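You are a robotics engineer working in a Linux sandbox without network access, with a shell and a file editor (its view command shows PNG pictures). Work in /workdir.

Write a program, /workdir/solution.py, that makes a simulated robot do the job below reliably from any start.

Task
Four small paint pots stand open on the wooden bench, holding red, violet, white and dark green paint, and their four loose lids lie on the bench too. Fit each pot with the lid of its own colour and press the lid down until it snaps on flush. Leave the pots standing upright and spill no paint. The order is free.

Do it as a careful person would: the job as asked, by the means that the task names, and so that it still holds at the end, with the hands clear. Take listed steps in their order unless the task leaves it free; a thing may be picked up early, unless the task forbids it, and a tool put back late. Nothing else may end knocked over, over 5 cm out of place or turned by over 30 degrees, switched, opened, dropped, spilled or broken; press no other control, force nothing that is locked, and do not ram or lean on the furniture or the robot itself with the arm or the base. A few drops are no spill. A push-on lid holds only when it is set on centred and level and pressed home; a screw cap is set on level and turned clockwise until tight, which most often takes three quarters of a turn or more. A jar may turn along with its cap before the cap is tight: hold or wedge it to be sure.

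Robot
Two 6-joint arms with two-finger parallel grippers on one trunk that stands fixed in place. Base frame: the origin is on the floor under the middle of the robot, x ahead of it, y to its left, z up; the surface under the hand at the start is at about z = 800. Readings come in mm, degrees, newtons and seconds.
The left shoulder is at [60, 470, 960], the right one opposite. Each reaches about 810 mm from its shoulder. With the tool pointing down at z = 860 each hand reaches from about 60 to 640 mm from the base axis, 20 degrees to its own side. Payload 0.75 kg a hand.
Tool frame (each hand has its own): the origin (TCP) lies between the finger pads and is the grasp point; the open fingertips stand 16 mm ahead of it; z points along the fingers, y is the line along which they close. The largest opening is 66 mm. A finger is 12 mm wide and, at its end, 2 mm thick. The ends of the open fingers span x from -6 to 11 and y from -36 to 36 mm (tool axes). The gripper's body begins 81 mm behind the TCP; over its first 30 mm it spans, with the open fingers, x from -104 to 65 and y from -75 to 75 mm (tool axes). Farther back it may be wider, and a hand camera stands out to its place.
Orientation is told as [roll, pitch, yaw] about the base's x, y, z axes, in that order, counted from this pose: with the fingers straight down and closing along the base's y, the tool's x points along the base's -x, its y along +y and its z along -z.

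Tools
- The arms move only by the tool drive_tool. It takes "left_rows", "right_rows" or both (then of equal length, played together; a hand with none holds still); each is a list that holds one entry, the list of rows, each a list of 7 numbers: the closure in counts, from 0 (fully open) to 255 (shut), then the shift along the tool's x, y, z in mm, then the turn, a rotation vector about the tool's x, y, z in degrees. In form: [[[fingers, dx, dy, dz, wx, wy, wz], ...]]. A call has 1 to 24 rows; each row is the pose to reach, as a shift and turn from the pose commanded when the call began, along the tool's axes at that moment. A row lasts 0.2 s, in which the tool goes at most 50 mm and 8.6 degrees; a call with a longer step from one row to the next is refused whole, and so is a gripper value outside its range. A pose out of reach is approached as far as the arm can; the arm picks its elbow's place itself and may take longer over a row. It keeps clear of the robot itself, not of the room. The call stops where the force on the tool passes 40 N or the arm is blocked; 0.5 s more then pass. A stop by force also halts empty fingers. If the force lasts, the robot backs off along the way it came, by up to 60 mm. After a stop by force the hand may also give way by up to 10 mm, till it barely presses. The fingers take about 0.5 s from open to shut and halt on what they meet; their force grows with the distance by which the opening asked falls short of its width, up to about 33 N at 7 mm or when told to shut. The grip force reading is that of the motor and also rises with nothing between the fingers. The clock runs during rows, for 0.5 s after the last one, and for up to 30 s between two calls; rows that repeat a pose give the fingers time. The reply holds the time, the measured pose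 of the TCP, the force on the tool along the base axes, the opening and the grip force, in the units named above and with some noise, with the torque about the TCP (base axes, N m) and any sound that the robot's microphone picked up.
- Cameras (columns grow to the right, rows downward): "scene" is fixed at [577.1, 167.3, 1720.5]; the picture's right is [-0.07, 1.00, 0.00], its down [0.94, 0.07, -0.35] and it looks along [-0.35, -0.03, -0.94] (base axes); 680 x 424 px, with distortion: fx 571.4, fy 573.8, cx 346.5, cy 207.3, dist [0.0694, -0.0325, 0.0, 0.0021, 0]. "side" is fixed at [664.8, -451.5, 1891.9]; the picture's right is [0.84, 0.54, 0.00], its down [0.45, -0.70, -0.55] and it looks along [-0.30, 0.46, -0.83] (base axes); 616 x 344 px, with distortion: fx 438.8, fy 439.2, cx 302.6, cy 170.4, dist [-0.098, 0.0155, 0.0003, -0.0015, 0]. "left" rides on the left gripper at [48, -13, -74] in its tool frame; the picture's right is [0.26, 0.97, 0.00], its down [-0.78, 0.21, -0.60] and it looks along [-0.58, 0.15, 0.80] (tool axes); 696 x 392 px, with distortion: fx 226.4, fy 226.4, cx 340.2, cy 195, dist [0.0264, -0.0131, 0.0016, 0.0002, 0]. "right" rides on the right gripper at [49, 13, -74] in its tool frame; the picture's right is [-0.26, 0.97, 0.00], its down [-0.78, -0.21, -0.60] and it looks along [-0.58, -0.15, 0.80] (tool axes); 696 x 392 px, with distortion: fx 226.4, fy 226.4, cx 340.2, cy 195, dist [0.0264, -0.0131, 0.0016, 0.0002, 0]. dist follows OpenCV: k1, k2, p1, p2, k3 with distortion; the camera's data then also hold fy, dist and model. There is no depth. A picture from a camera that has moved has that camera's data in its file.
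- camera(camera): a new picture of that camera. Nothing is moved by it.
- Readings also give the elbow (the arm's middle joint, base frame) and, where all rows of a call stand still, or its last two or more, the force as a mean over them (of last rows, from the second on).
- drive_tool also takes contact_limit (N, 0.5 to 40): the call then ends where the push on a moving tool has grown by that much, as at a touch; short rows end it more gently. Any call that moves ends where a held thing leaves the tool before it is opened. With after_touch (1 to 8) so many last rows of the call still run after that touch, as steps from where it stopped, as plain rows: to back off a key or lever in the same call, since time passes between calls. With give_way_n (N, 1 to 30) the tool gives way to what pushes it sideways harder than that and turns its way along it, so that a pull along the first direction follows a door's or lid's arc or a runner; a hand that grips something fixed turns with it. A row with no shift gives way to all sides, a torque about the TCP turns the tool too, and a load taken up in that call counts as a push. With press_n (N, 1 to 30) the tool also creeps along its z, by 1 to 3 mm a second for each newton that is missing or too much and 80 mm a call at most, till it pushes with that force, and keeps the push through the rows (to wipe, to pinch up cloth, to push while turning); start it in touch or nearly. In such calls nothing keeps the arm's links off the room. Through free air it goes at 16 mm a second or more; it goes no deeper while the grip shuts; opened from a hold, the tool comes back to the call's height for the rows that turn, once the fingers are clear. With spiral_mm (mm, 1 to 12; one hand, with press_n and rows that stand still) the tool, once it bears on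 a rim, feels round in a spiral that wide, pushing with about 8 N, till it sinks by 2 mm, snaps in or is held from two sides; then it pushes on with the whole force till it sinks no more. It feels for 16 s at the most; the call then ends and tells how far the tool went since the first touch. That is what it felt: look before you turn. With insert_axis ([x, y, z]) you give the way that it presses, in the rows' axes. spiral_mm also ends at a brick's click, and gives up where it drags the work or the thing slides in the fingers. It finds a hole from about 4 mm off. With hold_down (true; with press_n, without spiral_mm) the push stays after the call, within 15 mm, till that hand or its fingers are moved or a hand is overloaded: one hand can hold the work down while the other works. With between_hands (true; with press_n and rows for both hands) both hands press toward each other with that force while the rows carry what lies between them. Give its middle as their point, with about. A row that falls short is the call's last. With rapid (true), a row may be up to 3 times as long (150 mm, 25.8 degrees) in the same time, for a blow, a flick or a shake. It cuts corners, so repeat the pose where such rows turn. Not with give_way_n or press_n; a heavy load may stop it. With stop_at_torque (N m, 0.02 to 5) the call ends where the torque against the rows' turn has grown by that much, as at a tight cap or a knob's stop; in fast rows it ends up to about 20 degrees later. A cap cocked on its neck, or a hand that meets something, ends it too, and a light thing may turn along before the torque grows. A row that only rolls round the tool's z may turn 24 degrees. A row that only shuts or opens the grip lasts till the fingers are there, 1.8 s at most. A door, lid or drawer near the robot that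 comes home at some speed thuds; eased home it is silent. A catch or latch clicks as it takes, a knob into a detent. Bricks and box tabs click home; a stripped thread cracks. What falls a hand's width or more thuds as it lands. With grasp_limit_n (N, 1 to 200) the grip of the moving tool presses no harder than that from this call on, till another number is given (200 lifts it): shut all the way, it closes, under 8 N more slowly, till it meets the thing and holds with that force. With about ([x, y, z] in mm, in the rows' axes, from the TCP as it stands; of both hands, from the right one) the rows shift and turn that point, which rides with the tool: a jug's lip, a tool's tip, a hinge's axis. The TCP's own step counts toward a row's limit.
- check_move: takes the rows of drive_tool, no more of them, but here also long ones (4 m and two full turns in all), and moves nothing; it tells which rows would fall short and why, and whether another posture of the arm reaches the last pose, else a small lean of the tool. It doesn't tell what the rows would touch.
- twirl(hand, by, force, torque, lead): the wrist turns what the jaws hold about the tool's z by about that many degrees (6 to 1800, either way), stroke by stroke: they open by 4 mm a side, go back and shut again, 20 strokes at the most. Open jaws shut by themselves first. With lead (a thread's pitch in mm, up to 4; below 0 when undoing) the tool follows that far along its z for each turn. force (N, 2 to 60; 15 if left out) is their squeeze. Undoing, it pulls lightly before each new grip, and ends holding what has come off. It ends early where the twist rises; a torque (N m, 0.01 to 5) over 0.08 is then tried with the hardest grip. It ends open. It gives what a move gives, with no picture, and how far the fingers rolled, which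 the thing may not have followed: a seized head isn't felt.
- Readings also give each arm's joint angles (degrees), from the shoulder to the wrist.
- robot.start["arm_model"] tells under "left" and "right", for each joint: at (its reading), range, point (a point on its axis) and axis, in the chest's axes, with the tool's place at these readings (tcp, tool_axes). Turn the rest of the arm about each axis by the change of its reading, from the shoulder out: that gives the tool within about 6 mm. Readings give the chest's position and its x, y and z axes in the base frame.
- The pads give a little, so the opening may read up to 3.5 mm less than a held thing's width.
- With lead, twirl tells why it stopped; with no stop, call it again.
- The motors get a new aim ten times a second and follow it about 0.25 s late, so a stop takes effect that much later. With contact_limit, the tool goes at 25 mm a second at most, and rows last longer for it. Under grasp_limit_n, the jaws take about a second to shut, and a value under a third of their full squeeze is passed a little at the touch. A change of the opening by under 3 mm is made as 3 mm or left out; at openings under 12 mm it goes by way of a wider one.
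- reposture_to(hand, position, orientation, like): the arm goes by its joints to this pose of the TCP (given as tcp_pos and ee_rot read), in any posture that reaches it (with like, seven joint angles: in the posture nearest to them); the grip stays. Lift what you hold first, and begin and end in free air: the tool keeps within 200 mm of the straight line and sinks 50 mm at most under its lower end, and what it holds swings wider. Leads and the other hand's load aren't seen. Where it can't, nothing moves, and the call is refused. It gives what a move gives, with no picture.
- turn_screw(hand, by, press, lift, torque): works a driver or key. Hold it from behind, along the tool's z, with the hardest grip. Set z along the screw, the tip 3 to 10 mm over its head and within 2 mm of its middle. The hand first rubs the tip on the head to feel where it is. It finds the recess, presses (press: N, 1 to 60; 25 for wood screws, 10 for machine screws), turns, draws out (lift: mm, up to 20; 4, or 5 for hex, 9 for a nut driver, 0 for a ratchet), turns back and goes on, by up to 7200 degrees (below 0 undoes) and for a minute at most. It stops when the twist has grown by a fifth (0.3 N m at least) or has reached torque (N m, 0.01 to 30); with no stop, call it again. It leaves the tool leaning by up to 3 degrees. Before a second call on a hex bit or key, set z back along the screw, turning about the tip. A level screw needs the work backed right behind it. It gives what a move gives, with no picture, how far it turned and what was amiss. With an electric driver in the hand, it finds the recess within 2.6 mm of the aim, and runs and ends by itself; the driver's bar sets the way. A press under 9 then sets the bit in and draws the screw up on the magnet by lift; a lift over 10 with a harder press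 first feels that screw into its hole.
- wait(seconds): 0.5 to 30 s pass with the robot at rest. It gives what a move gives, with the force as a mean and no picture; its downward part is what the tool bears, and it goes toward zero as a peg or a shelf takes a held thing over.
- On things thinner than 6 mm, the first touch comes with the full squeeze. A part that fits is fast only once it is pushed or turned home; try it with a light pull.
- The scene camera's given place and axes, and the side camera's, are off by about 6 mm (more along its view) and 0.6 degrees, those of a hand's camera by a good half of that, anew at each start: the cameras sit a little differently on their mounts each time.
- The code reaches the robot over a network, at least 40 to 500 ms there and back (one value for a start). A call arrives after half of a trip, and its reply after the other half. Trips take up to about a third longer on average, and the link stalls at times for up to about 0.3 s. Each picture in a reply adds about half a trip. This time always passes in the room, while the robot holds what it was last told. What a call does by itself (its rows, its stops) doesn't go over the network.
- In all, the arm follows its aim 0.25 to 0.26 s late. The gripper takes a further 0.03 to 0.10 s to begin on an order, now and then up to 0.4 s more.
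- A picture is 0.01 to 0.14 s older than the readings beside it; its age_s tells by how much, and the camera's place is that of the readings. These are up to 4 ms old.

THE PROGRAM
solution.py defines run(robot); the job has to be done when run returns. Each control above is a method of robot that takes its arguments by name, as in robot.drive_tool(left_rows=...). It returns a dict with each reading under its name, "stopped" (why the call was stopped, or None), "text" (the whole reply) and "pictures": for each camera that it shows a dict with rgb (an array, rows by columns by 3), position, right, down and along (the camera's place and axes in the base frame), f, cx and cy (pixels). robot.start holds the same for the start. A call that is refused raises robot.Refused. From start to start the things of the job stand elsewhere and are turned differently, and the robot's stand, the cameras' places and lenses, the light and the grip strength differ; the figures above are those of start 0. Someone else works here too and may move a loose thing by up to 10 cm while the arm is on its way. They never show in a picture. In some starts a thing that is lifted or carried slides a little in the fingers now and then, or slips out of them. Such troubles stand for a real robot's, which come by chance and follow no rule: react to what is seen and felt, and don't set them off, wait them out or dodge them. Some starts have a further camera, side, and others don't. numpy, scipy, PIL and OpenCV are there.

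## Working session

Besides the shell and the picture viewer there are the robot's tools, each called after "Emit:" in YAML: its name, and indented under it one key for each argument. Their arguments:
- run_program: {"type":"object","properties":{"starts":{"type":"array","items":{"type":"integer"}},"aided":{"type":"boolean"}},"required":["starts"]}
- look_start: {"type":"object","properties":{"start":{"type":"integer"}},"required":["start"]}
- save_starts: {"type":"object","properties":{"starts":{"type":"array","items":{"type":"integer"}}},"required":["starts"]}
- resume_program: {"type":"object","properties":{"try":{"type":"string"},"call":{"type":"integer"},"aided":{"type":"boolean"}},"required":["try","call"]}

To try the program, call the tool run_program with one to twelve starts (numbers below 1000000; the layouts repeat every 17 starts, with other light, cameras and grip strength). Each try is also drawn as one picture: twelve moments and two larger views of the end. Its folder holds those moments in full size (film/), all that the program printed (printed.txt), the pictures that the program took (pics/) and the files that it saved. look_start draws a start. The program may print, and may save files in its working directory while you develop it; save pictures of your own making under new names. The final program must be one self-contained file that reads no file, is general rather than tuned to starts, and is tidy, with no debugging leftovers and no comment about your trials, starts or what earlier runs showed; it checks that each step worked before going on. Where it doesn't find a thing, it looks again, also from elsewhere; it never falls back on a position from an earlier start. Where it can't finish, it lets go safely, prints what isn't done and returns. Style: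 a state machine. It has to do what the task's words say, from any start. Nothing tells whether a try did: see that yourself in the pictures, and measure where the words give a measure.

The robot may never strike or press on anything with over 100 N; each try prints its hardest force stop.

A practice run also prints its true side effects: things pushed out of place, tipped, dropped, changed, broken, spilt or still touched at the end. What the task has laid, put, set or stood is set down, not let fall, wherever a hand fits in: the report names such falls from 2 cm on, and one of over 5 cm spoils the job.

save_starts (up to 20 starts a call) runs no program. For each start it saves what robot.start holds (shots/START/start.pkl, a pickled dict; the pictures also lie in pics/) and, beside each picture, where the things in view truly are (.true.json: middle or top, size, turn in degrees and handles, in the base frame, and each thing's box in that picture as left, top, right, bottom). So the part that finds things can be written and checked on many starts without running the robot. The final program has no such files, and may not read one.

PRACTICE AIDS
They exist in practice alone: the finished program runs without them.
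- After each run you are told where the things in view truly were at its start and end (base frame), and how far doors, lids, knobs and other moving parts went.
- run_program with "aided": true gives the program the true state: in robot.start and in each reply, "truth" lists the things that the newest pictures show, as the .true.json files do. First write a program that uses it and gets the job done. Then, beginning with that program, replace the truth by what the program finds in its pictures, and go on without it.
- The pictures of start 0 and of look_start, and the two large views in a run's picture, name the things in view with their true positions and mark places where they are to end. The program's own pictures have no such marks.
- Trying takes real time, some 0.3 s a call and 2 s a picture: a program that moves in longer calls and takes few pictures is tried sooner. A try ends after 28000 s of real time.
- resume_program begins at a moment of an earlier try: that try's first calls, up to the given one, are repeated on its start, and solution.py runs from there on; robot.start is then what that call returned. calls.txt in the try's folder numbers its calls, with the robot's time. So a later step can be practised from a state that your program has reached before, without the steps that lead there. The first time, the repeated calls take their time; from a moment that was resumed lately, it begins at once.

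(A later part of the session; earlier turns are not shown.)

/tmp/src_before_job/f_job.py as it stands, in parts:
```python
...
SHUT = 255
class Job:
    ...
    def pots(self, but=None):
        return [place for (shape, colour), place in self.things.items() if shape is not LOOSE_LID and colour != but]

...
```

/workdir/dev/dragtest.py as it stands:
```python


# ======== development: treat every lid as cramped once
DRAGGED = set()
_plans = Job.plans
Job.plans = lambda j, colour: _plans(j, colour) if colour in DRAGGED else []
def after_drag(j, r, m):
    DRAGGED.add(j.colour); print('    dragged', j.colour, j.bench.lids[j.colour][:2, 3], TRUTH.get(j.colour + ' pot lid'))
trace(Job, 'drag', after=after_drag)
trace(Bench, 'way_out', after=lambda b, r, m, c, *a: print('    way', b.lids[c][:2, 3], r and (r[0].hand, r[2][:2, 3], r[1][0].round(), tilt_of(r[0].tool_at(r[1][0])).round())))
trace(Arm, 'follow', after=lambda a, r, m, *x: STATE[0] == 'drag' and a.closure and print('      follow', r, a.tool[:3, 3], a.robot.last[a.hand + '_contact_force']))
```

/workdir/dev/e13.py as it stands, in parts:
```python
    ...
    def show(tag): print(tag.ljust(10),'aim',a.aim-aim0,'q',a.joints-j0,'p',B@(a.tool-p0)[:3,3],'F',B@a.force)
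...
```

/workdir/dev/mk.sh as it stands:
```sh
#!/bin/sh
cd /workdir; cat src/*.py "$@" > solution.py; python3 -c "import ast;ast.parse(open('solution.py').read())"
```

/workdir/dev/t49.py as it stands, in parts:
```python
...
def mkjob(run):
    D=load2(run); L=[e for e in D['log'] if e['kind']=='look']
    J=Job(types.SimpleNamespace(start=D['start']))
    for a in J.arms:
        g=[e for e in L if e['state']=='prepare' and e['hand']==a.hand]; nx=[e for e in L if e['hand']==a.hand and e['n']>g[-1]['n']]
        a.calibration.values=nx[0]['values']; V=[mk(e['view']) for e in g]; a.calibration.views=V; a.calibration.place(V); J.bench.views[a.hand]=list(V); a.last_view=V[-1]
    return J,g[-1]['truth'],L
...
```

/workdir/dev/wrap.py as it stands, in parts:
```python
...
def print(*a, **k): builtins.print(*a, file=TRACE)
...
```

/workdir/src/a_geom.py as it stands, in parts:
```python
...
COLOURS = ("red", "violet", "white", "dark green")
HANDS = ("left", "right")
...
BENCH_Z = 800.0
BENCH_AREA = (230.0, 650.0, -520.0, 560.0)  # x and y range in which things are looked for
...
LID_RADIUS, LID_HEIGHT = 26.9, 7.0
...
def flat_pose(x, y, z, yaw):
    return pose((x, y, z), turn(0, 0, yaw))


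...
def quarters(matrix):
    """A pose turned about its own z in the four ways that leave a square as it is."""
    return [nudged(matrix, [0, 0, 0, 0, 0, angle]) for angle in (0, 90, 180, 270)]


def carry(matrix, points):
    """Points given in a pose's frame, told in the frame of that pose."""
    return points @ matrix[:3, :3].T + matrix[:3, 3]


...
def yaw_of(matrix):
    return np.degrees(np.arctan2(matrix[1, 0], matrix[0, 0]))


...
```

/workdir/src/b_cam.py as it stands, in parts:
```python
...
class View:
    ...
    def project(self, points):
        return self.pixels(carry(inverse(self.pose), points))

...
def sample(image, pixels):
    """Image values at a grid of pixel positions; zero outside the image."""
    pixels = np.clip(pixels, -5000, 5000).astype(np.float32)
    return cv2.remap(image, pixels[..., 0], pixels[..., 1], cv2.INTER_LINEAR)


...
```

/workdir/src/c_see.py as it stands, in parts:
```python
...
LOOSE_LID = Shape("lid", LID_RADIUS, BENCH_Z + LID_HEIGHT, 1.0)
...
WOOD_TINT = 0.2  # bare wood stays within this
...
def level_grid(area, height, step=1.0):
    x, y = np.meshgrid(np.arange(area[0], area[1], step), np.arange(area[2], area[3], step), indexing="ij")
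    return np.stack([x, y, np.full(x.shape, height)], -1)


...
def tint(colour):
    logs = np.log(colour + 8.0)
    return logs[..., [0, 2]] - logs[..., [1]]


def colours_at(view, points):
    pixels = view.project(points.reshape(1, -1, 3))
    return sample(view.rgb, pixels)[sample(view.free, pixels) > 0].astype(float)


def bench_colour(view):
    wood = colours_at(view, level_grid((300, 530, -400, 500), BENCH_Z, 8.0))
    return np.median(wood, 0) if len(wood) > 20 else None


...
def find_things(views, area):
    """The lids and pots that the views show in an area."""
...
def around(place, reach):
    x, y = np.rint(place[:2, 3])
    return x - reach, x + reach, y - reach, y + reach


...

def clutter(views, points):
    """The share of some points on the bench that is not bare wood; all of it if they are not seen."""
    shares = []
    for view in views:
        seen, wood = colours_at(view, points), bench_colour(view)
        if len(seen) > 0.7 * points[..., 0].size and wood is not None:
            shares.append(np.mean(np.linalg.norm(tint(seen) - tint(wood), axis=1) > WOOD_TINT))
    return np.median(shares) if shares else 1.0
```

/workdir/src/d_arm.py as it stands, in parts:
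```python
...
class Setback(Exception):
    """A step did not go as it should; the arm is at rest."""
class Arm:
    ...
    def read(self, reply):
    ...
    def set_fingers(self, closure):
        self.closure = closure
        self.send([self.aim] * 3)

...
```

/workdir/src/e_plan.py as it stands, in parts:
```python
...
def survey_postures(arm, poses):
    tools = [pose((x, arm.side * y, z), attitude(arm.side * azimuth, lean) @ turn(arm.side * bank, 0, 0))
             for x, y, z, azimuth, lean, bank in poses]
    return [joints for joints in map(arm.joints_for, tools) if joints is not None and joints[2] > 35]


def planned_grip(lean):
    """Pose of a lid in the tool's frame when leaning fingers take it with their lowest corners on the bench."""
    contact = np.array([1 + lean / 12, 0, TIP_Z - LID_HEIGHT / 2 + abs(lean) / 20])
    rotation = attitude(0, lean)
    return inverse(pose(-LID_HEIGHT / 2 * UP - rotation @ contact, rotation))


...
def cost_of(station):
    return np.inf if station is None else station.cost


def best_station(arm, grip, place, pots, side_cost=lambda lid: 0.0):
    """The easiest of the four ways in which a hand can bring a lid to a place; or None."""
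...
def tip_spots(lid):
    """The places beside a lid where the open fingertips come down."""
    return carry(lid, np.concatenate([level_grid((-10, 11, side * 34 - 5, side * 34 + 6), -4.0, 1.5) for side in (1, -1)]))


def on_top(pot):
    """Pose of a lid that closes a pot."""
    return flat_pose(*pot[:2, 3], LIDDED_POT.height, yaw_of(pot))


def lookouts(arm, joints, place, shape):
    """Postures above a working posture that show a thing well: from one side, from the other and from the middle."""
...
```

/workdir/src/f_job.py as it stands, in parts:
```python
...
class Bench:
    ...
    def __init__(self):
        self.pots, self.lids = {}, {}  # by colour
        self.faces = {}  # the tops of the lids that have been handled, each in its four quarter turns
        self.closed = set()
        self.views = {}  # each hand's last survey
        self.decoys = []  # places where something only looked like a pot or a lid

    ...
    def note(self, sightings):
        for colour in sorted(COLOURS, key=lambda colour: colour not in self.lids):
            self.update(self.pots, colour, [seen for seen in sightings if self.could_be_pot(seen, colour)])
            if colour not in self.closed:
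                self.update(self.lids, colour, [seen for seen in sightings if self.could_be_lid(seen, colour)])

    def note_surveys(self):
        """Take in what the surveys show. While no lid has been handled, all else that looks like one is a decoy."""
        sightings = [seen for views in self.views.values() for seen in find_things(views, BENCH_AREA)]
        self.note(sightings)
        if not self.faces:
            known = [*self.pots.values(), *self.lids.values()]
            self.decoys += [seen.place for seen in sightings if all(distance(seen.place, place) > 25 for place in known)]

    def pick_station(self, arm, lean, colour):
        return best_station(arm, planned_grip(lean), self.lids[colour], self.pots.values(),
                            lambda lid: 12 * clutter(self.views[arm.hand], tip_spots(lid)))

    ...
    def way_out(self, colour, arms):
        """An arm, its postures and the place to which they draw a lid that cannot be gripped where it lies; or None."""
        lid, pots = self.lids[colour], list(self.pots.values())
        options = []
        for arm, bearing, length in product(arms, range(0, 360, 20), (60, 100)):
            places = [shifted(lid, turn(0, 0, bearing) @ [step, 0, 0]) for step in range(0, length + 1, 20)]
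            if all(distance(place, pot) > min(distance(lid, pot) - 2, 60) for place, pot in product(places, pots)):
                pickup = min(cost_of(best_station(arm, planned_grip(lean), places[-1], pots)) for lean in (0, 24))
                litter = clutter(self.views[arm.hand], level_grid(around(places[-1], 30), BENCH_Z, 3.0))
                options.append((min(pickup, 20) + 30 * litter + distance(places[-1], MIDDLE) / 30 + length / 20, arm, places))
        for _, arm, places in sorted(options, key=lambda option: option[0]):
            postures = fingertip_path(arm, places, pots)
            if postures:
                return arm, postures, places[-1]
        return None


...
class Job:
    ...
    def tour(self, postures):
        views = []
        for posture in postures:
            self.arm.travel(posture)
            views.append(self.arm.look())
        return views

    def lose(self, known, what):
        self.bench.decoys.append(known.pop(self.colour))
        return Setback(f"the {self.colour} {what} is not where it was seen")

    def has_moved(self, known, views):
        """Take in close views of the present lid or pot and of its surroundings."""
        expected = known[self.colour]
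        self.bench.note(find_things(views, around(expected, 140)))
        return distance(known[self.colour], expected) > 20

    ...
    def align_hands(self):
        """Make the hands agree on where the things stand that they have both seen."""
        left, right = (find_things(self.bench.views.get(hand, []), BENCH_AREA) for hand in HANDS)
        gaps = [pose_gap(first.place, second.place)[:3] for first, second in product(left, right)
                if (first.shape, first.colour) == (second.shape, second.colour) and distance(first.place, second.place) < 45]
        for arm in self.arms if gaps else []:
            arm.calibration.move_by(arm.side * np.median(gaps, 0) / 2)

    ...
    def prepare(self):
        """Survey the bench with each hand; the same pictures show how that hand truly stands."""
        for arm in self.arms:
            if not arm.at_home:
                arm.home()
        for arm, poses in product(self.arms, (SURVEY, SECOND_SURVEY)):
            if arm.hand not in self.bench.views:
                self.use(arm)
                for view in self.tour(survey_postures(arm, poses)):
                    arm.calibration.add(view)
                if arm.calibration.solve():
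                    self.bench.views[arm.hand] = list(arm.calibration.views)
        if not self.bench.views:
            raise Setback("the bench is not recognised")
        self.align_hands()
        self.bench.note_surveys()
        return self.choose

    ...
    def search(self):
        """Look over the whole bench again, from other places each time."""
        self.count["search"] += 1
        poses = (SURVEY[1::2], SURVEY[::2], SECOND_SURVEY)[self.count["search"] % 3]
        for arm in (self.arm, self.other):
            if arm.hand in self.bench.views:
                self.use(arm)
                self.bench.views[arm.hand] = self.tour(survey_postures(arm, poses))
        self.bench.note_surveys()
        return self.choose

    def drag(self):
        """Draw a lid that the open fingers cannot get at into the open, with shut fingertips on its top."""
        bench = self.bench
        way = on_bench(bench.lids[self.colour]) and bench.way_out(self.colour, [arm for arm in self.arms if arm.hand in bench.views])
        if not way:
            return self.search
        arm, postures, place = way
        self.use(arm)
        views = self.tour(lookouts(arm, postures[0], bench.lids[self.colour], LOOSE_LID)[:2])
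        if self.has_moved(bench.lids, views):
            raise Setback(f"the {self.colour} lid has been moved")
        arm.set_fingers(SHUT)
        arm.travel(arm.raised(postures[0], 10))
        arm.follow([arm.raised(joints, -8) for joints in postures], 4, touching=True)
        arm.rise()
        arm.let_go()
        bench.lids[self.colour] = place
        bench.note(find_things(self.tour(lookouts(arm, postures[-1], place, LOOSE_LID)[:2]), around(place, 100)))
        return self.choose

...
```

```bash
cd /workdir; ls runs | tail -30; ls runs/029_start8; cat dev/lib.py; grep -n "way\|drag\|bare\|choose\|RELAY" runs/029_start8/trace.txt | cut -c1-200 | head -90
```

```text
025_start55
025_start56
025_start57
025_start58
025_start59
025_start61
025_start62
026_start63
026_start64
026_start65
026_start66
026_start67
026_start68
026_start70
026_start73
026_start74
026_start75
027_start100
027_start102
027_start104
027_start107
027_start108
028_start2
028_start4
028_start5
028_start6
028_start7
029_start4
029_start7
029_start8
calls.txt
film
film.png
log2.pkl
pics
printed.txt
solution.py
trace.txt
import glob,pickle,sys,time
exec(''.join(open(f).read() for f in sorted(glob.glob('/workdir/src/*.py'))))
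np.set_printoptions(precision=2,suppress=True,linewidth=200)
def rpy2R(r): return Rotation.from_euler('xyz',r,degrees=True).as_matrix()@TOOL_DOWN
def mkviews(run,h):
    L=pickle.load(open(f'/workdir/runs/{run}/log.pkl','rb')); st=L['start']; ch=Chain(st,h)
    seat=inverse(ch.tool)@View(st['pictures'][h]).pose
    cal=Calibration(ch,seat); V=[]
    for tag,c,r in L['shots']:
        if c!=h: continue
        v=View(r['pictures'][h]); v.tag=tag; v.read=r['read']; v.truth=r.get('truth')
        v.joints,v.miss=ch.approach(v.pose@inverse(seat),np.array(r['read'][h+'_joint angles'])[ch.MOVING])
        w=r['read'][h+'_gripper_width']
        v.free=1-v.hidden_by([carry(inverse(seat),finger_points(s,w)) for s in (1,-1)],8)
        V.append(v)
    return cal,V,L
def calviews(run,h,k=1):
    cal,V,L=mkviews(run,h); cal.values=pickle.load(open(f'/workdir/runs/{run}/cal.pkl','rb'))[h][k]
    for v in V:
        v.pose=cal.tool(v.joints)@cal.seat()
        v.free=1-v.hidden_by([carry(inverse(cal.seat()),finger_points(s,v.read[h+'_gripper_width'])) for s in (1,-1)],5)
    return cal,V,L
def draw(v,T,r,sc=3,n=130,col=(0,255,255)):
    c=v.project(T[:3,3]); o=np.rint(c).astype(int)-n//2
    im=cv2.warpAffine(v.rgb,np.array([[sc,0,-o[0]*sc],[0,sc,-o[1]*sc]],float),(n*sc,n*sc),flags=cv2.INTER_CUBIC)
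    for p in (v.project(carry(T,outline(r,48)[0]))-o)*sc: cv2.circle(im,tuple(np.rint(p*16).astype(int)),12,col,-1,cv2.LINE_AA,4)
    return im
def grid(ims,cols,out='/tmp/c.png'):
    ims=list(ims)+[ims[0]*0]*(-len(ims)%cols)
    cv2.imwrite(out,np.vstack([np.hstack(ims[i:i+cols]) for i in range(0,len(ims),cols)])[...,::-1])
import json,os
def mk(d):
    v=View.__new__(View); v.__dict__=dict(d); v.grey=v.rgb.astype(np.float32).mean(2); return v
def load2(run):
    D=pickle.load(open(f'/workdir/runs/{run}/log2.pkl','rb'))
    cams=[int(l.split()[0]) for l in open(f'/workdir/runs/{run}/calls.txt') if l.split()[-1]=='camera']
    pics=[p for p in sorted(glob.glob(f'/workdir/runs/{run}/pics/*.png'),key=lambda p:int(os.path.basename(p).split('_')[0])) if '/000_' not in p]
    D['pics']=dict(zip(cams,pics)); return D
6:[63] choose None right None 
7:[63] drag red right None 
8:    way [373. 103.] ('left', array([323. ,  16.4]), array([48., 35., 84.,  3., 63., 49.]), np.float64(180.0))
13:    dragged red [329.  19.] {'name': 'red pot lid', 'centre': [325.0, 16.0, 804.0], 'size': [54.0, 54.0, 7.0], 'yaw': -87.0, 'tilt': 0, 'foot_top_z': [800.0, 807.0]}
14:[83] choose red left None 
44:[136] choose red left (0, 0.2, '') 
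45:[136] drag violet left (0, 0.2, '') 
46:    way [372. 224.] ('left', array([361.58, 164.91]), array([ 37.,  22., 107.,   3.,  52.,  38.]), np.float64(180.0))
51:    dragged violet [366. 163.] {'name': 'violet pot lid', 'centre': [364.0, 159.0, 804.0], 'size': [54.0, 54.0, 7.0], 'yaw': -90.0, 'tilt': 0, 'foot_top_z': [800.0, 807.0]}
52:[154] choose violet left (0, 0.2, '') 
81:[207] choose violet left (16, 1.3, '') 
82:[207] drag white left (16, 1.3, '') 
83:    way [ 374. -138.] ('left', array([344.  , -86.04]), array([ 56.,  59.,  47.,  30.,  49., -47.]), np.float64(144.0))
88:    dragged white [350. -91.] {'name': 'white pot lid', 'centre': [344.0, -94.0, 804.0], 'size': [54.0, 54.0, 7.0], 'yaw': -90.0, 'tilt': 0, 'foot_top_z': [800.0, 807.0]}
89:[226] choose white left (16, 1.3, '') 
103:[254] choose white right (0, 0.4, '') 
107:[285] choose white left (0, 0.4, '') 
132:     bare (array([335.,  75.]), np.float64(5.9)) right 8
134:[341] choose white left (24, 2.8, '') 
135:[341] find_lid white left (0, 3.0, 'RELAY') 
136:[347] grasp white left (0, 3.0, 'RELAY') c0.1 q[ 54.  36.  84.   3.  62. -80.]
143:[357] put_down white left (0, 3.0, 'RELAY') 
144:     bare (array([335.,  75.]), np.float64(5.8)) right 8
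146:[362] choose white left (0, 3.0, 'RELAY') 
147:[362] find_lid white left (0, 5.5, 'RELAY') 
148:[368] grasp white left (0, 5.5, 'RELAY') c0.1 q[ 54.  36.  85.   3.  62. -80.]
155:[378] put_down white left (0, 5.5, 'RELAY') 
156:     bare (array([335.,  75.]), np.float64(5.8)) right 8
158:[383] choose white left (0, 5.5, 'RELAY') 
159:[383] find_lid white left (8, 7.7, 'RELAY') 
160:[389] grasp white left (8, 7.7, 'RELAY') c0.4 q[ 57.  37.  83.  -6.  64. 107.]
168:[400] put_down white left (8, 7.7, 'RELAY') 
169:     bare (array([335.,  75.]), np.float64(5.8)) right 8
171:[405] choose white left (8, 7.7, 'RELAY') 
172:[405] find_lid white left (0, 10.1, 'RELAY') 
173:[411] grasp white left (0, 10.1, 'RELAY') c0.1 q[ 54.  36.  84.   3.  62. -80.]
180:[421] put_down white left (0, 10.1, 'RELAY') 
181:     bare (array([335.,  75.]), np.float64(5.8)) right 8
183:[426] choose white left (0, 10.1, 'RELAY') 
184:[426] find_lid white left (8, 12.2, 'RELAY') 
185:[432] grasp white left (8, 12.2, 'RELAY') c0.4 q[ 57.  37.  82.  -6.  64. 107.]
192:[442] put_down white left (8, 12.2, 'RELAY') 
193:     bare (array([335.,  75.]), np.float64(5.8)) right 8
195:[447] choose white left (8, 12.2, 'RELAY') 
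196:[447] find_lid white left (16, 14.3, 'RELAY') 
197:[453] grasp white left (16, 14.3, 'RELAY') c0.6 q[ 61.  39.  80. -14.  68. 114.]
205:[464] put_down white left (16, 14.3, 'RELAY') 
206:     bare (array([335.,  75.]), np.float64(5.8)) right 8
208:[469] choose white left (16, 14.3, 'RELAY') 
238:[519] choose white right (16, 13.0, '') 
239:[519] drag dark green right (16, 13.0, '') 
240:    way [379. -22.] ('right', array([349.  , -73.96]), array([55., 46., 63.,  1., 69., 56.]), np.float64(180.0))
245:    dragged dark green [351. -68.] {'name': 'dark green pot lid', 'centre': [347.0, -70.0, 804.0], 'size': [54.0, 54.0, 7.0], 'yaw': -87.0, 'tilt': 0, 'foot_top_z': [800.0, 807.0]}
246:[538] choose dark green right (16, 13.0, '') 
274:[584] choose dark green right (0, 2.8, '') 
```

```bash
cd /workdir/dev; cat > t56.py <<'E'
from t49 import *
J,T,L=mkjob('029_start8'); J.align_hands(); J.bench.note_surveys()
print({c:p[:2,3] for c,p in J.bench.pots.items()})
for yaw in (0,45):
    lid=flat_pose(335,75,807,yaw); J.bench.lids['white']=lid
    for a in J.arms:
        s=J.bench.pick_station(a,8,'white'); b=best_station(a,planned_grip(8),lid,J.bench.pots.values())
        print(yaw,a.hand,s and round(s.cost,1),b and round(b.cost,1),[round(clutter(J.bench.views[a.hand],tip_spots(q)),2) for q in quarters(lid)])
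# top view mosaics of each hand's survey
ims=[]
for a in J.arms:
    g=level_grid((240,620,-420,480),800.0,1.0); acc=[]
    for v in J.bench.views[a.hand]:
        px=v.project(g); im=sample(v.rgb,px).astype(float); im[sample(v.free,px)==0]=np.nan; acc.append(im)
    ims.append(np.nan_to_num(np.nanmedian(acc,0)).astype(np.uint8)[::-1,::-1])
cv2.imwrite('/tmp/c.png',np.vstack(ims)[...,::-1])
E
python t56.py 2>&1 | grep -v Warn
```

```text
  ims.append(np.nan_to_num(np.nanmedian(acc,0)).astype(np.uint8)[::-1,::-1])
{'red': array([418., 318.]), 'violet': array([449., 113.]), 'white': array([ 450., -133.]), 'dark green': array([ 440., -211.])}
0 left 0.0 0.0 [np.float64(0.0), np.float64(0.29), np.float64(0.0), np.float64(0.29)]
0 right 5.1 1.8 [np.float64(0.0), np.float64(0.28), np.float64(0.0), np.float64(0.31)]
45 left 1.2 0.0 [np.float64(0.07), np.float64(0.54), np.float64(0.07), np.float64(0.54)]
45 right 2.4 1.5 [np.float64(0.07), np.float64(0.5), np.float64(0.07), np.float64(0.5)]
```

View /tmp/c.png

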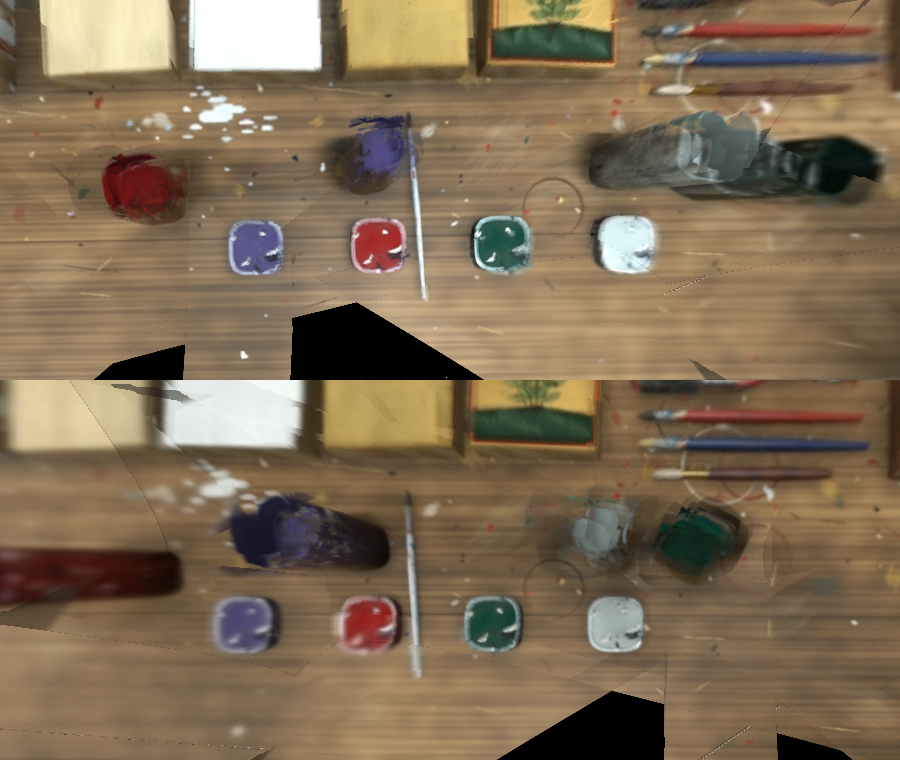

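```bash
cd /workdir/dev; sed -n 107,146p ../runs/029_start8/trace.txt | cut -c1-220; sed -n 208,222p ../runs/029_start8/trace.txt | cut -c1-220; cat > t56.py <<'E'
from t49 import *
J,T,L=mkjob('029_start8'); J.align_hands(); J.bench.note_surveys()
for e in L:
    if e['state']=='grasp' and e['colour']=='white' and e['grip'] is None and e['n']>340:
        lid=e['goal']; J.bench.lids['white']=lid; a=J.arms[1]
        print(e['n'],lid[:3,3],round(yaw_of(lid)),[round(cost_of(J.bench.pick_station(a,l,'white')),1) for l in (0,8,16)],[round(cost_of(best_station(a,planned_grip(l),lid,J.bench.pots.values())),1) for l in (0,8,16)],[round(float(clutter(J.bench.views[a.hand],tip_spots(q))),2) for q in quarters(lid)])
E
python t56.py 2>&1 | grep -v Warn
```

```text
[285] choose white left (0, 0.4, '') 
[286] find_pot white right (24, 2.8, '') 
    measure [ 448.75 -133.5   860.57] gap [-0.25 -0.5   0.97  0.   -0.   -2.76]
[295] find_lid white right (24, 2.8, '') 
[301] grasp white right (24, 2.8, '') c1.2 q[ 55.  53.  55. -23.  61.  73.]
    look 305  w65.9 [] 
    recognise [0.19, 0.19, 0.19, 0.28] None
    measure [464.4  -17.13 810.65] gap [-6.6  -0.13  3.65  0.06  0.23  0.79]
      share 0.69
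      UNDERSIDE
    reach right 1 calls [ 0.09  0.73 -0.91 -0.12  0.18 -0.05] [ 56.  52.  57. -23.  61.  73.]
    look 310 lid-goal [-6.5   1.34  3.26  0.19  0.44  0.7 ] grip [0. 0. 0. 0. 0. 0.] w51.8 [] 
[311] turn_over white right (24, 2.8, '') 
    look 316  w65.5 [] 
    recognise [0.22, 0.33, 0.25, 0.63] [-1.67  3.53 -7.9  -8.1  -1.47  4.74]
    reach left 4 calls [-0.09  0.74 -0.81  0.03  0.23  0.24] [ 40.  10. 120. 112.  48. -42.]
    look 322  w65.5 [] 
    recognise [0.23, 0.31, 0.22, 0.56] [ 1.3  -2.32  0.01  0.39 -0.42  2.13]
    reach left 4 calls [ 1.82  0.31  0.82 -0.02 -0.26  0.18] [ 43.  12. 118. 116.  44. -44.]
    look 328  w65.5 [] 
    recognise [0.22, 0.35, 0.2, 0.43] [ 0.51  0.34  0.1   1.61  0.18 -0.24]
    reach left 2 calls [-0.11 -1.    0.79  0.07 -0.08 -0.15] [ 44.  14. 115. 113.  42. -41.]
    reach right 1 calls [-1.06  0.2   0.14 -0.26 -0.41  0.13] [ 39.  19. 122. 123.  66.  32.]
    look 336 lid-goal [-136.     35.03  179.81  -71.36   -0.86   10.95] grip [ -1.    0.3   4.3   1.1 -23.8   0.1] w51.8 [0.23, 0.32] 
[336] put_down white left (24, 2.8, '') 
     bare (array([335.,  75.]), np.float64(5.9)) right 8
    bear 0 F[-10.7  14.1   0.5] moved [ 1.93 -1.13  6.66] dq [-0.1  -0.65 -0.25 -0.03  0.34  0.05]
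[341] choose white left (24, 2.8, '') 
[341] find_lid white left (0, 3.0, 'RELAY') 
[347] grasp white left (0, 3.0, 'RELAY') c0.1 q[ 54.  36.  84.   3.  62. -80.]
    look 351  w65.9 [] 
    recognise [0.13, 0.19, 0.59, 0.21] [ 0.26 -0.12 -0.21 -0.22 -0.42  0.92]
    measure [335.9   74.71 807.26] gap [-0.1  -0.29  0.26 -0.04 -0.01  1.53]
      share 0.92
    bear 0 F[-0.8  1.6  0.9] moved [ 1.15 -0.64  4.85] dq [-0.03 -0.53 -0.08 -0.09  0.19  0.07]
    look 356 lid-goal [ 0.39 -1.23 -0.17 -0.25  0.59  1.43] grip [-0.1 -0.5 -0.5 -0.2 -0.5 -0.3] w52.9 [0.61, 0.61] 
[357] put_down white left (0, 3.0, 'RELAY') 
     bare (array([335.,  75.]), np.float64(5.8)) right 8
    bear 0 F[ 6.1 -7.7  2.1] moved [-0.17 -0.76  2.87] dq [-0.02 -0.45  0.2   0.23 -0.17 -0.09]
[362] choose white left (0, 3.0, 'RELAY') 
[469] choose white left (16, 14.3, 'RELAY') 
[470] find_pot white right (16, 13.0, '') 
    measure [ 448.9  -133.35  860.12] gap [-0.1  -0.35  0.52  0.   -0.   -2.35]
[479] find_lid white right (16, 13.0, '') 
[485] grasp white right (16, 13.0, '') c12.0 q[65. 49. 60. -6. 54. 24.]
    look 489  w65.9 [] 
    recognise [0.12, 0.13, 0.56, 0.35] [ 0.15 -0.04 -0.8   1.05 -1.91 -0.13]
    measure [336.88  72.6  807.95] gap [-0.12 -0.4   0.95  0.05  0.07 -0.76]
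      share 0.94
    bear 0 F[ 7.1 15.5  7.4] moved [0.07 1.51 6.67] dq [ 0.08 -0.57 -0.16 -0.07  0.26 -0.27]
    bear 0 F[-0.6 -2.1  6. ] moved [ 0.16  1.9  10.65] dq [ 0.05 -1.12  0.19  0.03  0.05 -0.34]
    look 495 lid-goal [-1.88  1.95  0.83  0.33  0.22 -1.27] grip [-1.2  0.8 -2.2  0.1  0.1 -0.5] w52.6 [0.38, 0.77] 
[496] bring white right (16, 13.0, '') 
    look 499 lid-goal [-0.24 14.37 27.58  1.96 -0.65 -1.51] grip [-2.1  0.8 -3.6 -0.2 -2.1 -2.3] w52.6 [0.58, 0.63] 
    measure [ 448.7  -133.51  860.19] gap [-0.2  -0.16  0.07 -0.   -0.   -1.27]
351 [336.  75. 807.] -135 [inf, np.float64(2.4), np.float64(0.8)] [inf, np.float64(1.6), np.float64(0.0)] [0.07, 0.5, 0.07, 0.5]
372 [335.  76. 807.] -135 [inf, np.float64(2.8), np.float64(1.1)] [inf, np.float64(1.7), np.float64(0.0)] [0.09, 0.5, 0.09, 0.5]
393 [335.  77. 807.] 45 [inf, np.float64(3.3), np.float64(1.5)] [inf, np.float64(1.8), np.float64(0.0)] [0.12, 0.5, 0.12, 0.5]
415 [335.  72. 807.] -135 [inf, np.float64(1.4), np.float64(0.2)] [inf, np.float64(1.2), np.float64(0.0)] [0.01, 0.5, 0.01, 0.49]
436 [337.  75. 807.] 45 [inf, np.float64(2.5), np.float64(0.8)] [inf, np.float64(1.7), np.float64(0.0)] [0.07, 0.5, 0.07, 0.5]
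457 [335.  74. 807.] 45 [inf, np.float64(2.0), np.float64(0.6)] [inf, np.float64(1.4), np.float64(0.0)] [0.04, 0.5, 0.04, 0.5]
489 [337.  73. 807.] 45 [inf, np.float64(1.7), np.float64(0.3)] [inf, np.float64(1.4), np.float64(0.0)] [0.03, 0.5, 0.03, 0.5]
```

```bash
cd /workdir; sed -n 103,107p runs/029_start8/trace.txt | cut -c1-150; cp -r src src_bak4; python - <<'E'
import re
def sub(f,a,b,n=1):
    s=open(f).read(); assert s.count(a)>=1,(a,); 
    if n==1: assert s.count(a)==1,(a,s.count(a))
    open(f,'w').write(s.replace(a,b))
f='src/c_see.py'
s=open(f).read(); i=s.index('def clutter(')
open(f,'w').write(s[:i]+'''def clutter(surveys, points):
    """The share of some points on the bench that is not bare wood, in the last survey that shows them; else all of it."""
    for views in reversed(surveys):
        shares = []
        for view in views:
            seen, wood = colours_at(view, points), bench_colour(view)
            if len(seen) > 0.7 * points[..., 0].size and wood is not None:
                shares.append(np.mean(np.linalg.norm(tint(seen) - tint(wood), axis=1) > WOOD_TINT))
        if shares:
            return np.median(shares)
    return 1.0
''')
f='src/e_plan.py'
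sub(f,'''def on_top(pot):''','''def ground_under(place, lid):
    """The bench that a lid will cover at a place, but for what it hides where it lies now."""
    points = carry(place, level_grid((-30, 31, -30, 31), -LID_HEIGHT, 3.0))
    return points[np.linalg.norm(points[..., :2] - lid[:2, 3], axis=-1) > 36]


def on_top(pot):''')
f='src/f_job.py'
sub(f,"self.views = {}  # each hand's last survey","self.surveys = {}  # for each hand that is calibrated, its sets of views of the bench in their order")
sub(f,"""Take in what the surveys show. While""","""Take in what the last surveys show. While""")
sub(f,"[seen for views in self.views.values() for seen in find_things(views, BENCH_AREA)]","[seen for surveys in self.surveys.values() for seen in find_things(surveys[-1], BENCH_AREA)]")
sub(f,"""                litter = clutter(self.views[arm.hand], level_grid(around(places[-1], 30), BENCH_Z, 3.0))
                options.append((min(pickup, 20) + 30 * litter +""","""                litter = max(clutter(self.surveys[arm.hand], ground_under(place, lid)) for place in places[2:])
                options.append((min(pickup, 20) + 200 * litter +""")
sub(f,"clutter(self.views[arm.hand]","clutter(self.surveys[arm.hand]",2)
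sub(f,"""    def lose(self, known, what):""","""    def survey(self, postures):
        \"\"\"A tour whose views are kept, to tell where the bench is bare.\"\"\"
        views = self.tour(postures)
        self.bench.surveys[self.arm.hand].append(views)
        return views

    def lose(self, known, what):""")
sub(f,"left, right = (find_things(self.bench.views.get(hand, []), BENCH_AREA) for hand in HANDS)","left, right = (find_things(self.bench.surveys.get(hand, [[]])[-1], BENCH_AREA) for hand in HANDS)")
sub(f,"self.bench.views[arm.hand] = list(arm.calibration.views)","self.bench.surveys[arm.hand] = [list(arm.calibration.views)]")
sub(f,"self.bench.views[arm.hand] = self.tour(survey_postures(arm, poses))","self.survey(survey_postures(arm, poses))")
sub(f,"""        views = self.tour(lookouts(arm, postures[0], bench.lids[self.colour], LOOSE_LID)[:2])
        if self.has_moved(bench.lids, views):
            raise Setback(f"the {self.colour} lid has been moved")
        arm.set_fingers(SHUT)""","""        if self.has_moved(bench.lids, self.survey(lookouts(arm, postures[0], bench.lids[self.colour], LOOSE_LID))):
            raise Setback(f"the {self.colour} lid has been moved")
        _, postures, place = bench.way_out(self.colour, [arm]) or way
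        arm.set_fingers(SHUT)""")
sub(f,"bench.note(find_things(self.tour(lookouts(arm, postures[-1], place, LOOSE_LID)[:2]), around(place, 100)))","bench.note(find_things(self.survey(lookouts(arm, postures[-1], place, LOOSE_LID)), around(place, 100)))")
s=open(f).read(); s=s.replace('bench.views','bench.surveys'); open(f,'w').write(s)
E
grep -n "\.views" src/f_job.py; grep -n "bench.views" dev/*.py | cut -c1-60; sed -i 's/J.bench.views\[a.hand\]=list(V)/J.bench.surveys[a.hand]=[list(V)]/' dev/t49.py; cat dev/stale.py
cd dev; cat > t57.py <<'E'
from t49 import *
for run in sys.argv[1:]:
    J,T,L=mkjob(run); J.align_hands(); J.bench.note_surveys()
    print(run,[(k,v['centre'],v['size'],v['yaw']) for k,v in T.items() if 'brush' in k and v['centre'][0]<520])
    for c in COLOURS:
        t=time.time(); w=J.bench.way_out(c,J.arms); print('  ',c,J.bench.lids[c][:2,3],w and (w[0].hand,w[2][:2,3]),round(time.time()-t,1))
E
python t57.py 029_start8 029_start7 029_start4
```

```text
[254] choose white right (0, 0.4, '') 
[254] search white right (0, 0.4, '') 
     seen lid10/vio[448, 115]0.87 lid10/red[417, 317]0.76 lid3/whi[471, -14]0.79 pot3/dar[366, 23]0.51 lid3/dar[378, -21]0.68 pot3/dar[439, -211]0.90 
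     pots {'red': [417, 317], 'vio': [448, 115], 'whi': [450, -133], 'dar': [439, -211]} lids {'dar': [378, -21, 807], 'whi': [471, -14, 807]}
[285] choose white left (0, 0.4, '') 
278:                    self.bench.surveys[arm.hand] = [list(arm.calibration.views)]
dev/t21.py:12:J.bench.views={'left':[],'right':[]}
dev/t49.py:9:        a.calibration.values=nx[0]['values']; V
dev/t49.py:14:    l,r=(find_things(J.bench.views[h],BENCH_AR
dev/t56.py:6:        print(e['n'],lid[:3,3],round(yaw_of(lid


# ======== development: stale beliefs, as if things had been moved after they were seen
RNG = np.random.default_rng(int(time.time()))
def elsewhere(j, place, lo=25):
    others = [p for p in [*j.bench.pots.values(), *j.bench.lids.values()] if distance(p, place) > 10]
    for _ in range(500):
        a, r = RNG.uniform(0, 2 * np.pi), RNG.uniform(lo, 100)
        new = nudged(shifted(place, [r * np.cos(a), r * np.sin(a), 0]), [0, 0, 0, 0, 0, RNG.uniform(-30, 30)])
        if all(distance(new, p) > 75 for p in others) and 310 < new[0, 3] < 500: break
    else: new = place
    print('   STALE by', pose_gap(place, new)); return new
def after_prepare(j, r, m):
    a, b = RNG.choice(4, 2)
    j.bench.pots[COLOURS[a]] = elsewhere(j, j.bench.pots[COLOURS[a]]); j.bench.lids[COLOURS[b]] = elsewhere(j, j.bench.lids[COLOURS[b]])
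trace(Job, 'prepare', after=after_prepare)
DONE = set()
def before_bring(j):
    if j.pot is not None and ('bring', j.colour) not in DONE and len(j.bench.closed) in (0, 2):
        DONE.add(('bring', j.colour)); j.pot = j.bench.pots[j.colour] = elsewhere(j, j.pot, 8)
trace(Job, 'bring', before=before_bring)
def before_grasp(j):
    if ('grasp', j.colour) not in DONE and len(j.bench.closed) == 1:
        DONE.add(('grasp', j.colour)); j.bench.lids[j.colour] = elsewhere(j, j.bench.lids[j.colour], 8); j.aim_at_lid()
trace(Job, 'grasp', before=before_grasp)
def before_set(j):
    if ('set', j.colour) not in DONE and len(j.bench.closed) == 3:
        DONE.add(('set', j.colour)); j.pot = j.bench.pots[j.colour] = elsewhere(j, j.pot, 8)
trace(Job, 'set_on', before=before_set)
029_start8 [('fine brush', [410.0, 61.0, 803.0], [186.0, 6.0, 6.0], 4.0)]
   red [373. 103.] ('right', array([313., 103.])) 4.8
   violet [371. 223.] ('left', array([360.58, 163.91])) 6.1
   white [ 374. -138.] ('right', array([363.58, -78.91])) 5.5
   dark green [375. -18.] ('left', array([318.62,   2.52])) 6.1
029_start7 [('fine brush', [454.0, 189.0, 803.0], [186.0, 6.0, 6.0], -96.0)]
   red [422. 145.] ('left', array([392.  ,  93.04])) 4.5
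   violet [425. 264.] ('left', array([414.58, 204.91])) 3.8
   white [421. -94.] ('right', array([375.04, -55.43])) 5.8
   dark green [424.  25.] ('left', array([364.,  25.])) 3.8Traceback (most recent call last):
  File "/workdir/dev/t57.py", line 4, in <module>
    print(run,[(k,v['centre'],v['size'],v['yaw']) for k,v in T.items() if 'brush' in k and v['centre'][0]<520])
                              ~^^^^^^^^
KeyError: 'size'
```

```bash
cd /workdir; sh dev/mk.sh dev/wrap.py dev/dragtest.py; python -c "import ast;ast.parse(open('solution.py').read())"
```

```text
(no output)
```

Emit:
run_program:
  starts: [7,8]
  aided: true

```text
start 7: the program ran to its end; ended at 867 s after 403 calls; force stops 0; side effects: none; picture: runs/030_start7/film.png
truly, at the start (base frame, mm): red paint pot middle [412.0, 343.0, 830.0], turned -63.0 degrees; violet paint pot middle [490.0, 149.0, 830.0], turned 89.0 degrees; white paint pot middle [518.0, 74.0, 830.0], turned 113.0 degrees; dark green paint pot middle [524.0, -12.0, 830.0], turned -141.0 degrees; white pot lid middle [420.0, -90.0, 804.0], turned -90.0 degrees; dark green pot lid middle [420.0, 30.0, 804.0], turned -90.0 degrees; red pot lid middle [419.0, 150.0, 804.0], turned -91.0 degrees; violet pot lid middle [420.0, 270.0, 804.0], turned -90.0 degrees; agate burnisher middle [568.0, -210.0, 806.0], turned 90.0 degrees; fine brush middle [454.0, 189.0, 803.0], turned -96.0 degrees; varnish brush middle [597.0, -223.0, 806.0], turned 90.0 degrees; finished olive panel middle [665.0, -15.0, 809.0], turned -92.0 degrees; bole brush middle [625.0, -220.0, 805.0], turned 90.0 degrees; flat gesso brush middle [675.0, -220.0, 808.0], turned 90.0 degrees; gilded panel middle [665.0, 125.0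, 809.0], turned -89.0 degrees; gilding drawer middle [519.0, 157.0, 670.0], slid to 0.0 (shut 0.0, open 340.0)
truly, at the end (base frame, mm): red paint pot middle [411.0, 343.0, 830.0], turned -63.0 degrees; violet paint pot middle [490.0, 150.0, 830.0], turned 89.0 degrees; white paint pot middle [516.0, 75.0, 830.0], turned 113.0 degrees; dark green paint pot middle [520.0, -9.0, 830.0], turned -141.0 degrees; red pot lid middle [411.0, 343.0, 860.0], turned -62.0 degrees; fine brush middle [454.0, 189.0, 803.0], turned -95.0 degrees; violet pot lid middle [490.0, 150.0, 860.0], turned 179.0 degrees; water mister trigger middle [625.0, -604.0, 980.0], turned to -0.0 degrees (shut 0.0, open 20.0); sanding block middle [620.0, -390.0, 815.0], turned 0.0 degrees; sponge middle [620.0, -470.0, 816.0]
truly, parts that move: gilding drawer slides from 0 (shut) to 340 (open) mm: 0 at the start, 0 to 0 on the way, 0 at the end; water mister trigger turns from 0 (shut) to 20 (open) degrees: -0 at the start, -0 to -0 on the way, -0 at the end; light box power button slides from 0 (shut) to 2 (open) mm: -0 at the start, -0 to -0 on the way, -0 at the end; card drawer slides from 0 (shut) to 340 (open) mm: 0 at the start, 0 to 0 on the way, 0 at the end
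4 flush;

start 8: the program ran to its end; ended at 824 s after 383 calls; force stops 0; side effects: none; picture: runs/030_start8/film.png
truly, at the start (base frame, mm): red paint pot middle [418.0, 313.0, 830.0], turned 10.0 degrees; violet paint pot middle [445.0, 109.0, 830.0], turned -170.0 degrees; white paint pot middle [445.0, -135.0, 830.0], turned 80.0 degrees; dark green paint pot middle [436.0, -213.0, 830.0], turned -117.0 degrees; white pot lid middle [370.0, -140.0, 804.0], turned -90.0 degrees; dark green pot lid middle [370.0, -20.0, 804.0], turned -90.0 degrees; violet pot lid middle [370.0, 220.0, 804.0], turned -90.0 degrees; red pot lid middle [370.0, 100.0, 804.0], turned -90.0 degrees; fine brush middle [410.0, 61.0, 803.0], turned 4.0 degrees; agate burnisher middle [518.0, -260.0, 806.0], turned 90.0 degrees; varnish brush middle [547.0, -273.0, 806.0], turned 90.0 degrees; finished olive panel middle [615.0, -65.0, 809.0], turned -92.0 degrees; gessoed panel middle [615.0, 215.0, 809.0], turned -91.0 degrees; bole brush middle [575.0, -270.0, 805.0], turned 90.0 degrees; gilded panel middle [615.0, 75.0, 809.0], turned -89.0 degrees
truly, at the end (base frame, mm): red paint pot middle [418.0, 313.0, 830.0], turned 10.0 degrees; violet paint pot middle [446.0, 109.0, 830.0], turned -170.0 degrees; white paint pot middle [445.0, -136.0, 830.0], turned 81.0 degrees; dark green paint pot middle [436.0, -213.0, 830.0], turned -117.0 degrees; red pot lid middle [418.0, 313.0, 860.0], turned -80.0 degrees; dark green pot lid middle [436.0, -213.0, 860.0], turned -27.0 degrees; white pot lid middle [445.0, -136.0, 860.0], turned -100.0 degrees; agate burnisher middle [518.0, -260.0, 806.0], turned 90.0 degrees; sanding block middle [570.0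, -440.0, 815.0], turned 0.0 degrees; water mister trigger middle [575.0, -654.0, 980.0], turned to -0.0 degrees (shut 0.0, open 20.0); sponge middle [570.0, -520.0, 816.0]; varnish brush middle [547.0, -273.0, 806.0], turned 90.0 degrees; violet pot lid middle [446.0, 109.0, 860.0], turned -170.0 degrees; bole brush middle [575.0, -270.0, 805.0], turned 90.0 degrees; bare lime panel middle [615.0, 355.0, 809.0], turned -88.0 degrees; teaspoon middle [565.0, -585.0, 807.0], turned 0.0 degrees
truly, parts that move: gilding drawer slides from 0 (shut) to 340 (open) mm: 0 at the start, 0 to 0 on the way, 0 at the end; light box power button slides from 0 (shut) to 2 (open) mm: -0 at the start, -0 to -0 on the way, -0 at the end; water mister trigger turns from 0 (shut) to 20 (open) degrees: -0 at the start, -0 to -0 on the way, -0 at the end; card drawer slides from 0 (shut) to 340 (open) mm: 0 at the start, 0 to 0 on the way, 0 at the end; brush drawer slides from 0 (shut) to 340 (open) mm: 0 at the start, 0 to 0 on the way, 0 at the end
4 flush;
```

View /workdir/runs/030_start7/film.png

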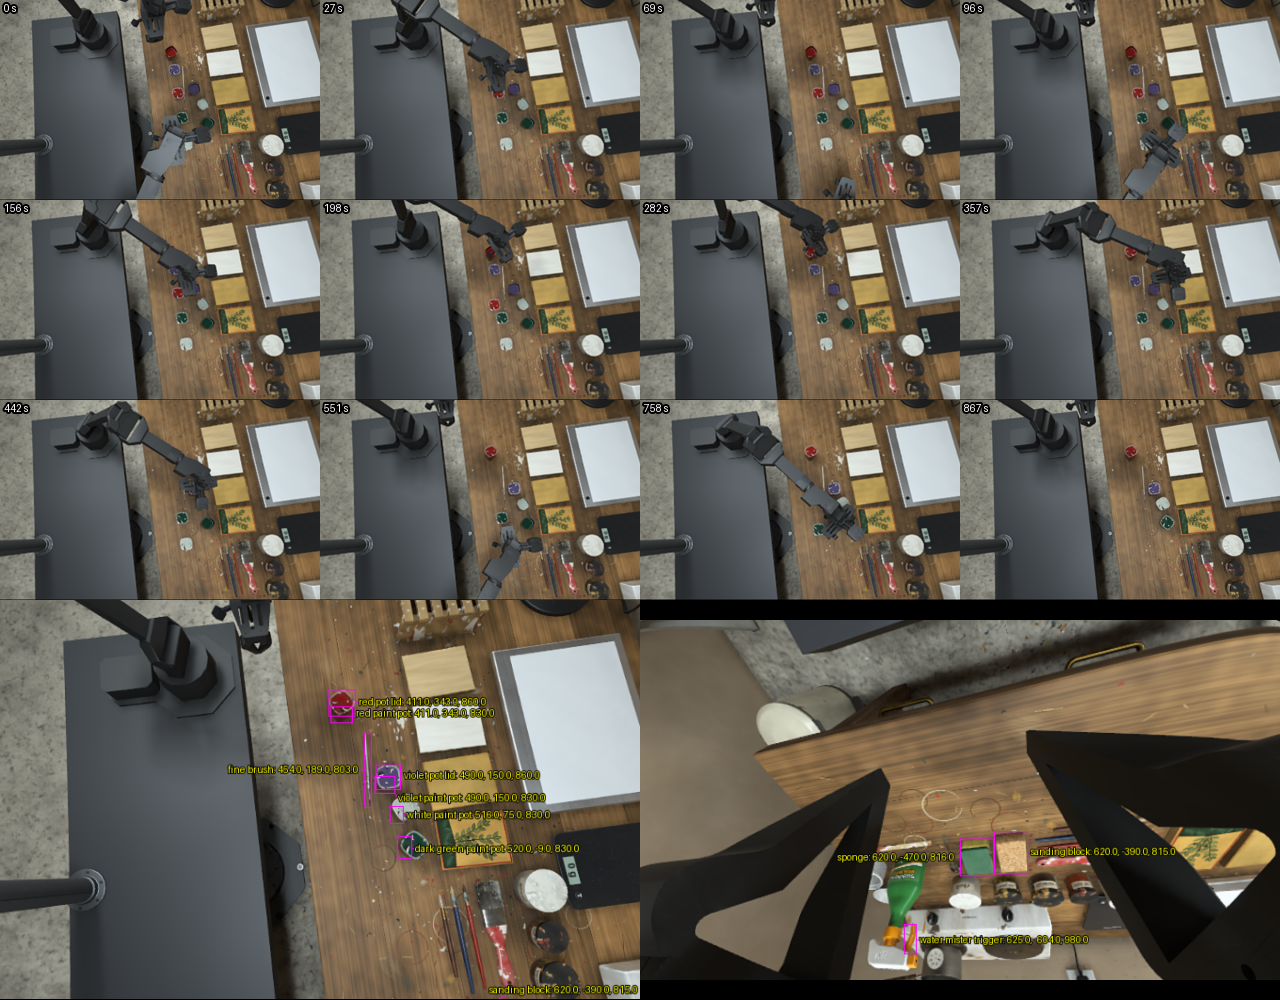

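```bash
cd /workdir; sh dev/mk.sh dev/wrap.py
```

```text
(no output)
```

```bash
cd /workdir; grep -B3 "sits flush" runs/030_start7/trace.txt | grep -v recognise | cut -c1-220
```

```text
    look 139  w65.9 [] T [0. 0.] z 860.0 tilt 0 dyaw 1.0 pot [411.0, 343.0, 830.0] 0
The red lid sits flush on its pot.
--
[214] check violet left (0, 0.5, '') 
    look 216  w65.9 [] T [0. 0.] z 860.0 tilt 0 dyaw 0.0 pot [490.0, 150.0, 830.0] 0
The violet lid sits flush on its pot.
--
[320] check white left (16, 1.2, '') 
    look 322  w65.9 [] T [0. 0.] z 860.0 tilt 0 dyaw 0.0 pot [516.0, 75.0, 830.0] 0
The white lid sits flush on its pot.
--
[400] check dark green left (30, 3.0, '') 
    look 402  w65.9 [] T [0. 0.] z 860.0 tilt 0 dyaw 1.0 pot [520.0, -9.0, 830.0] 0
The dark green lid sits flush on its pot.
```

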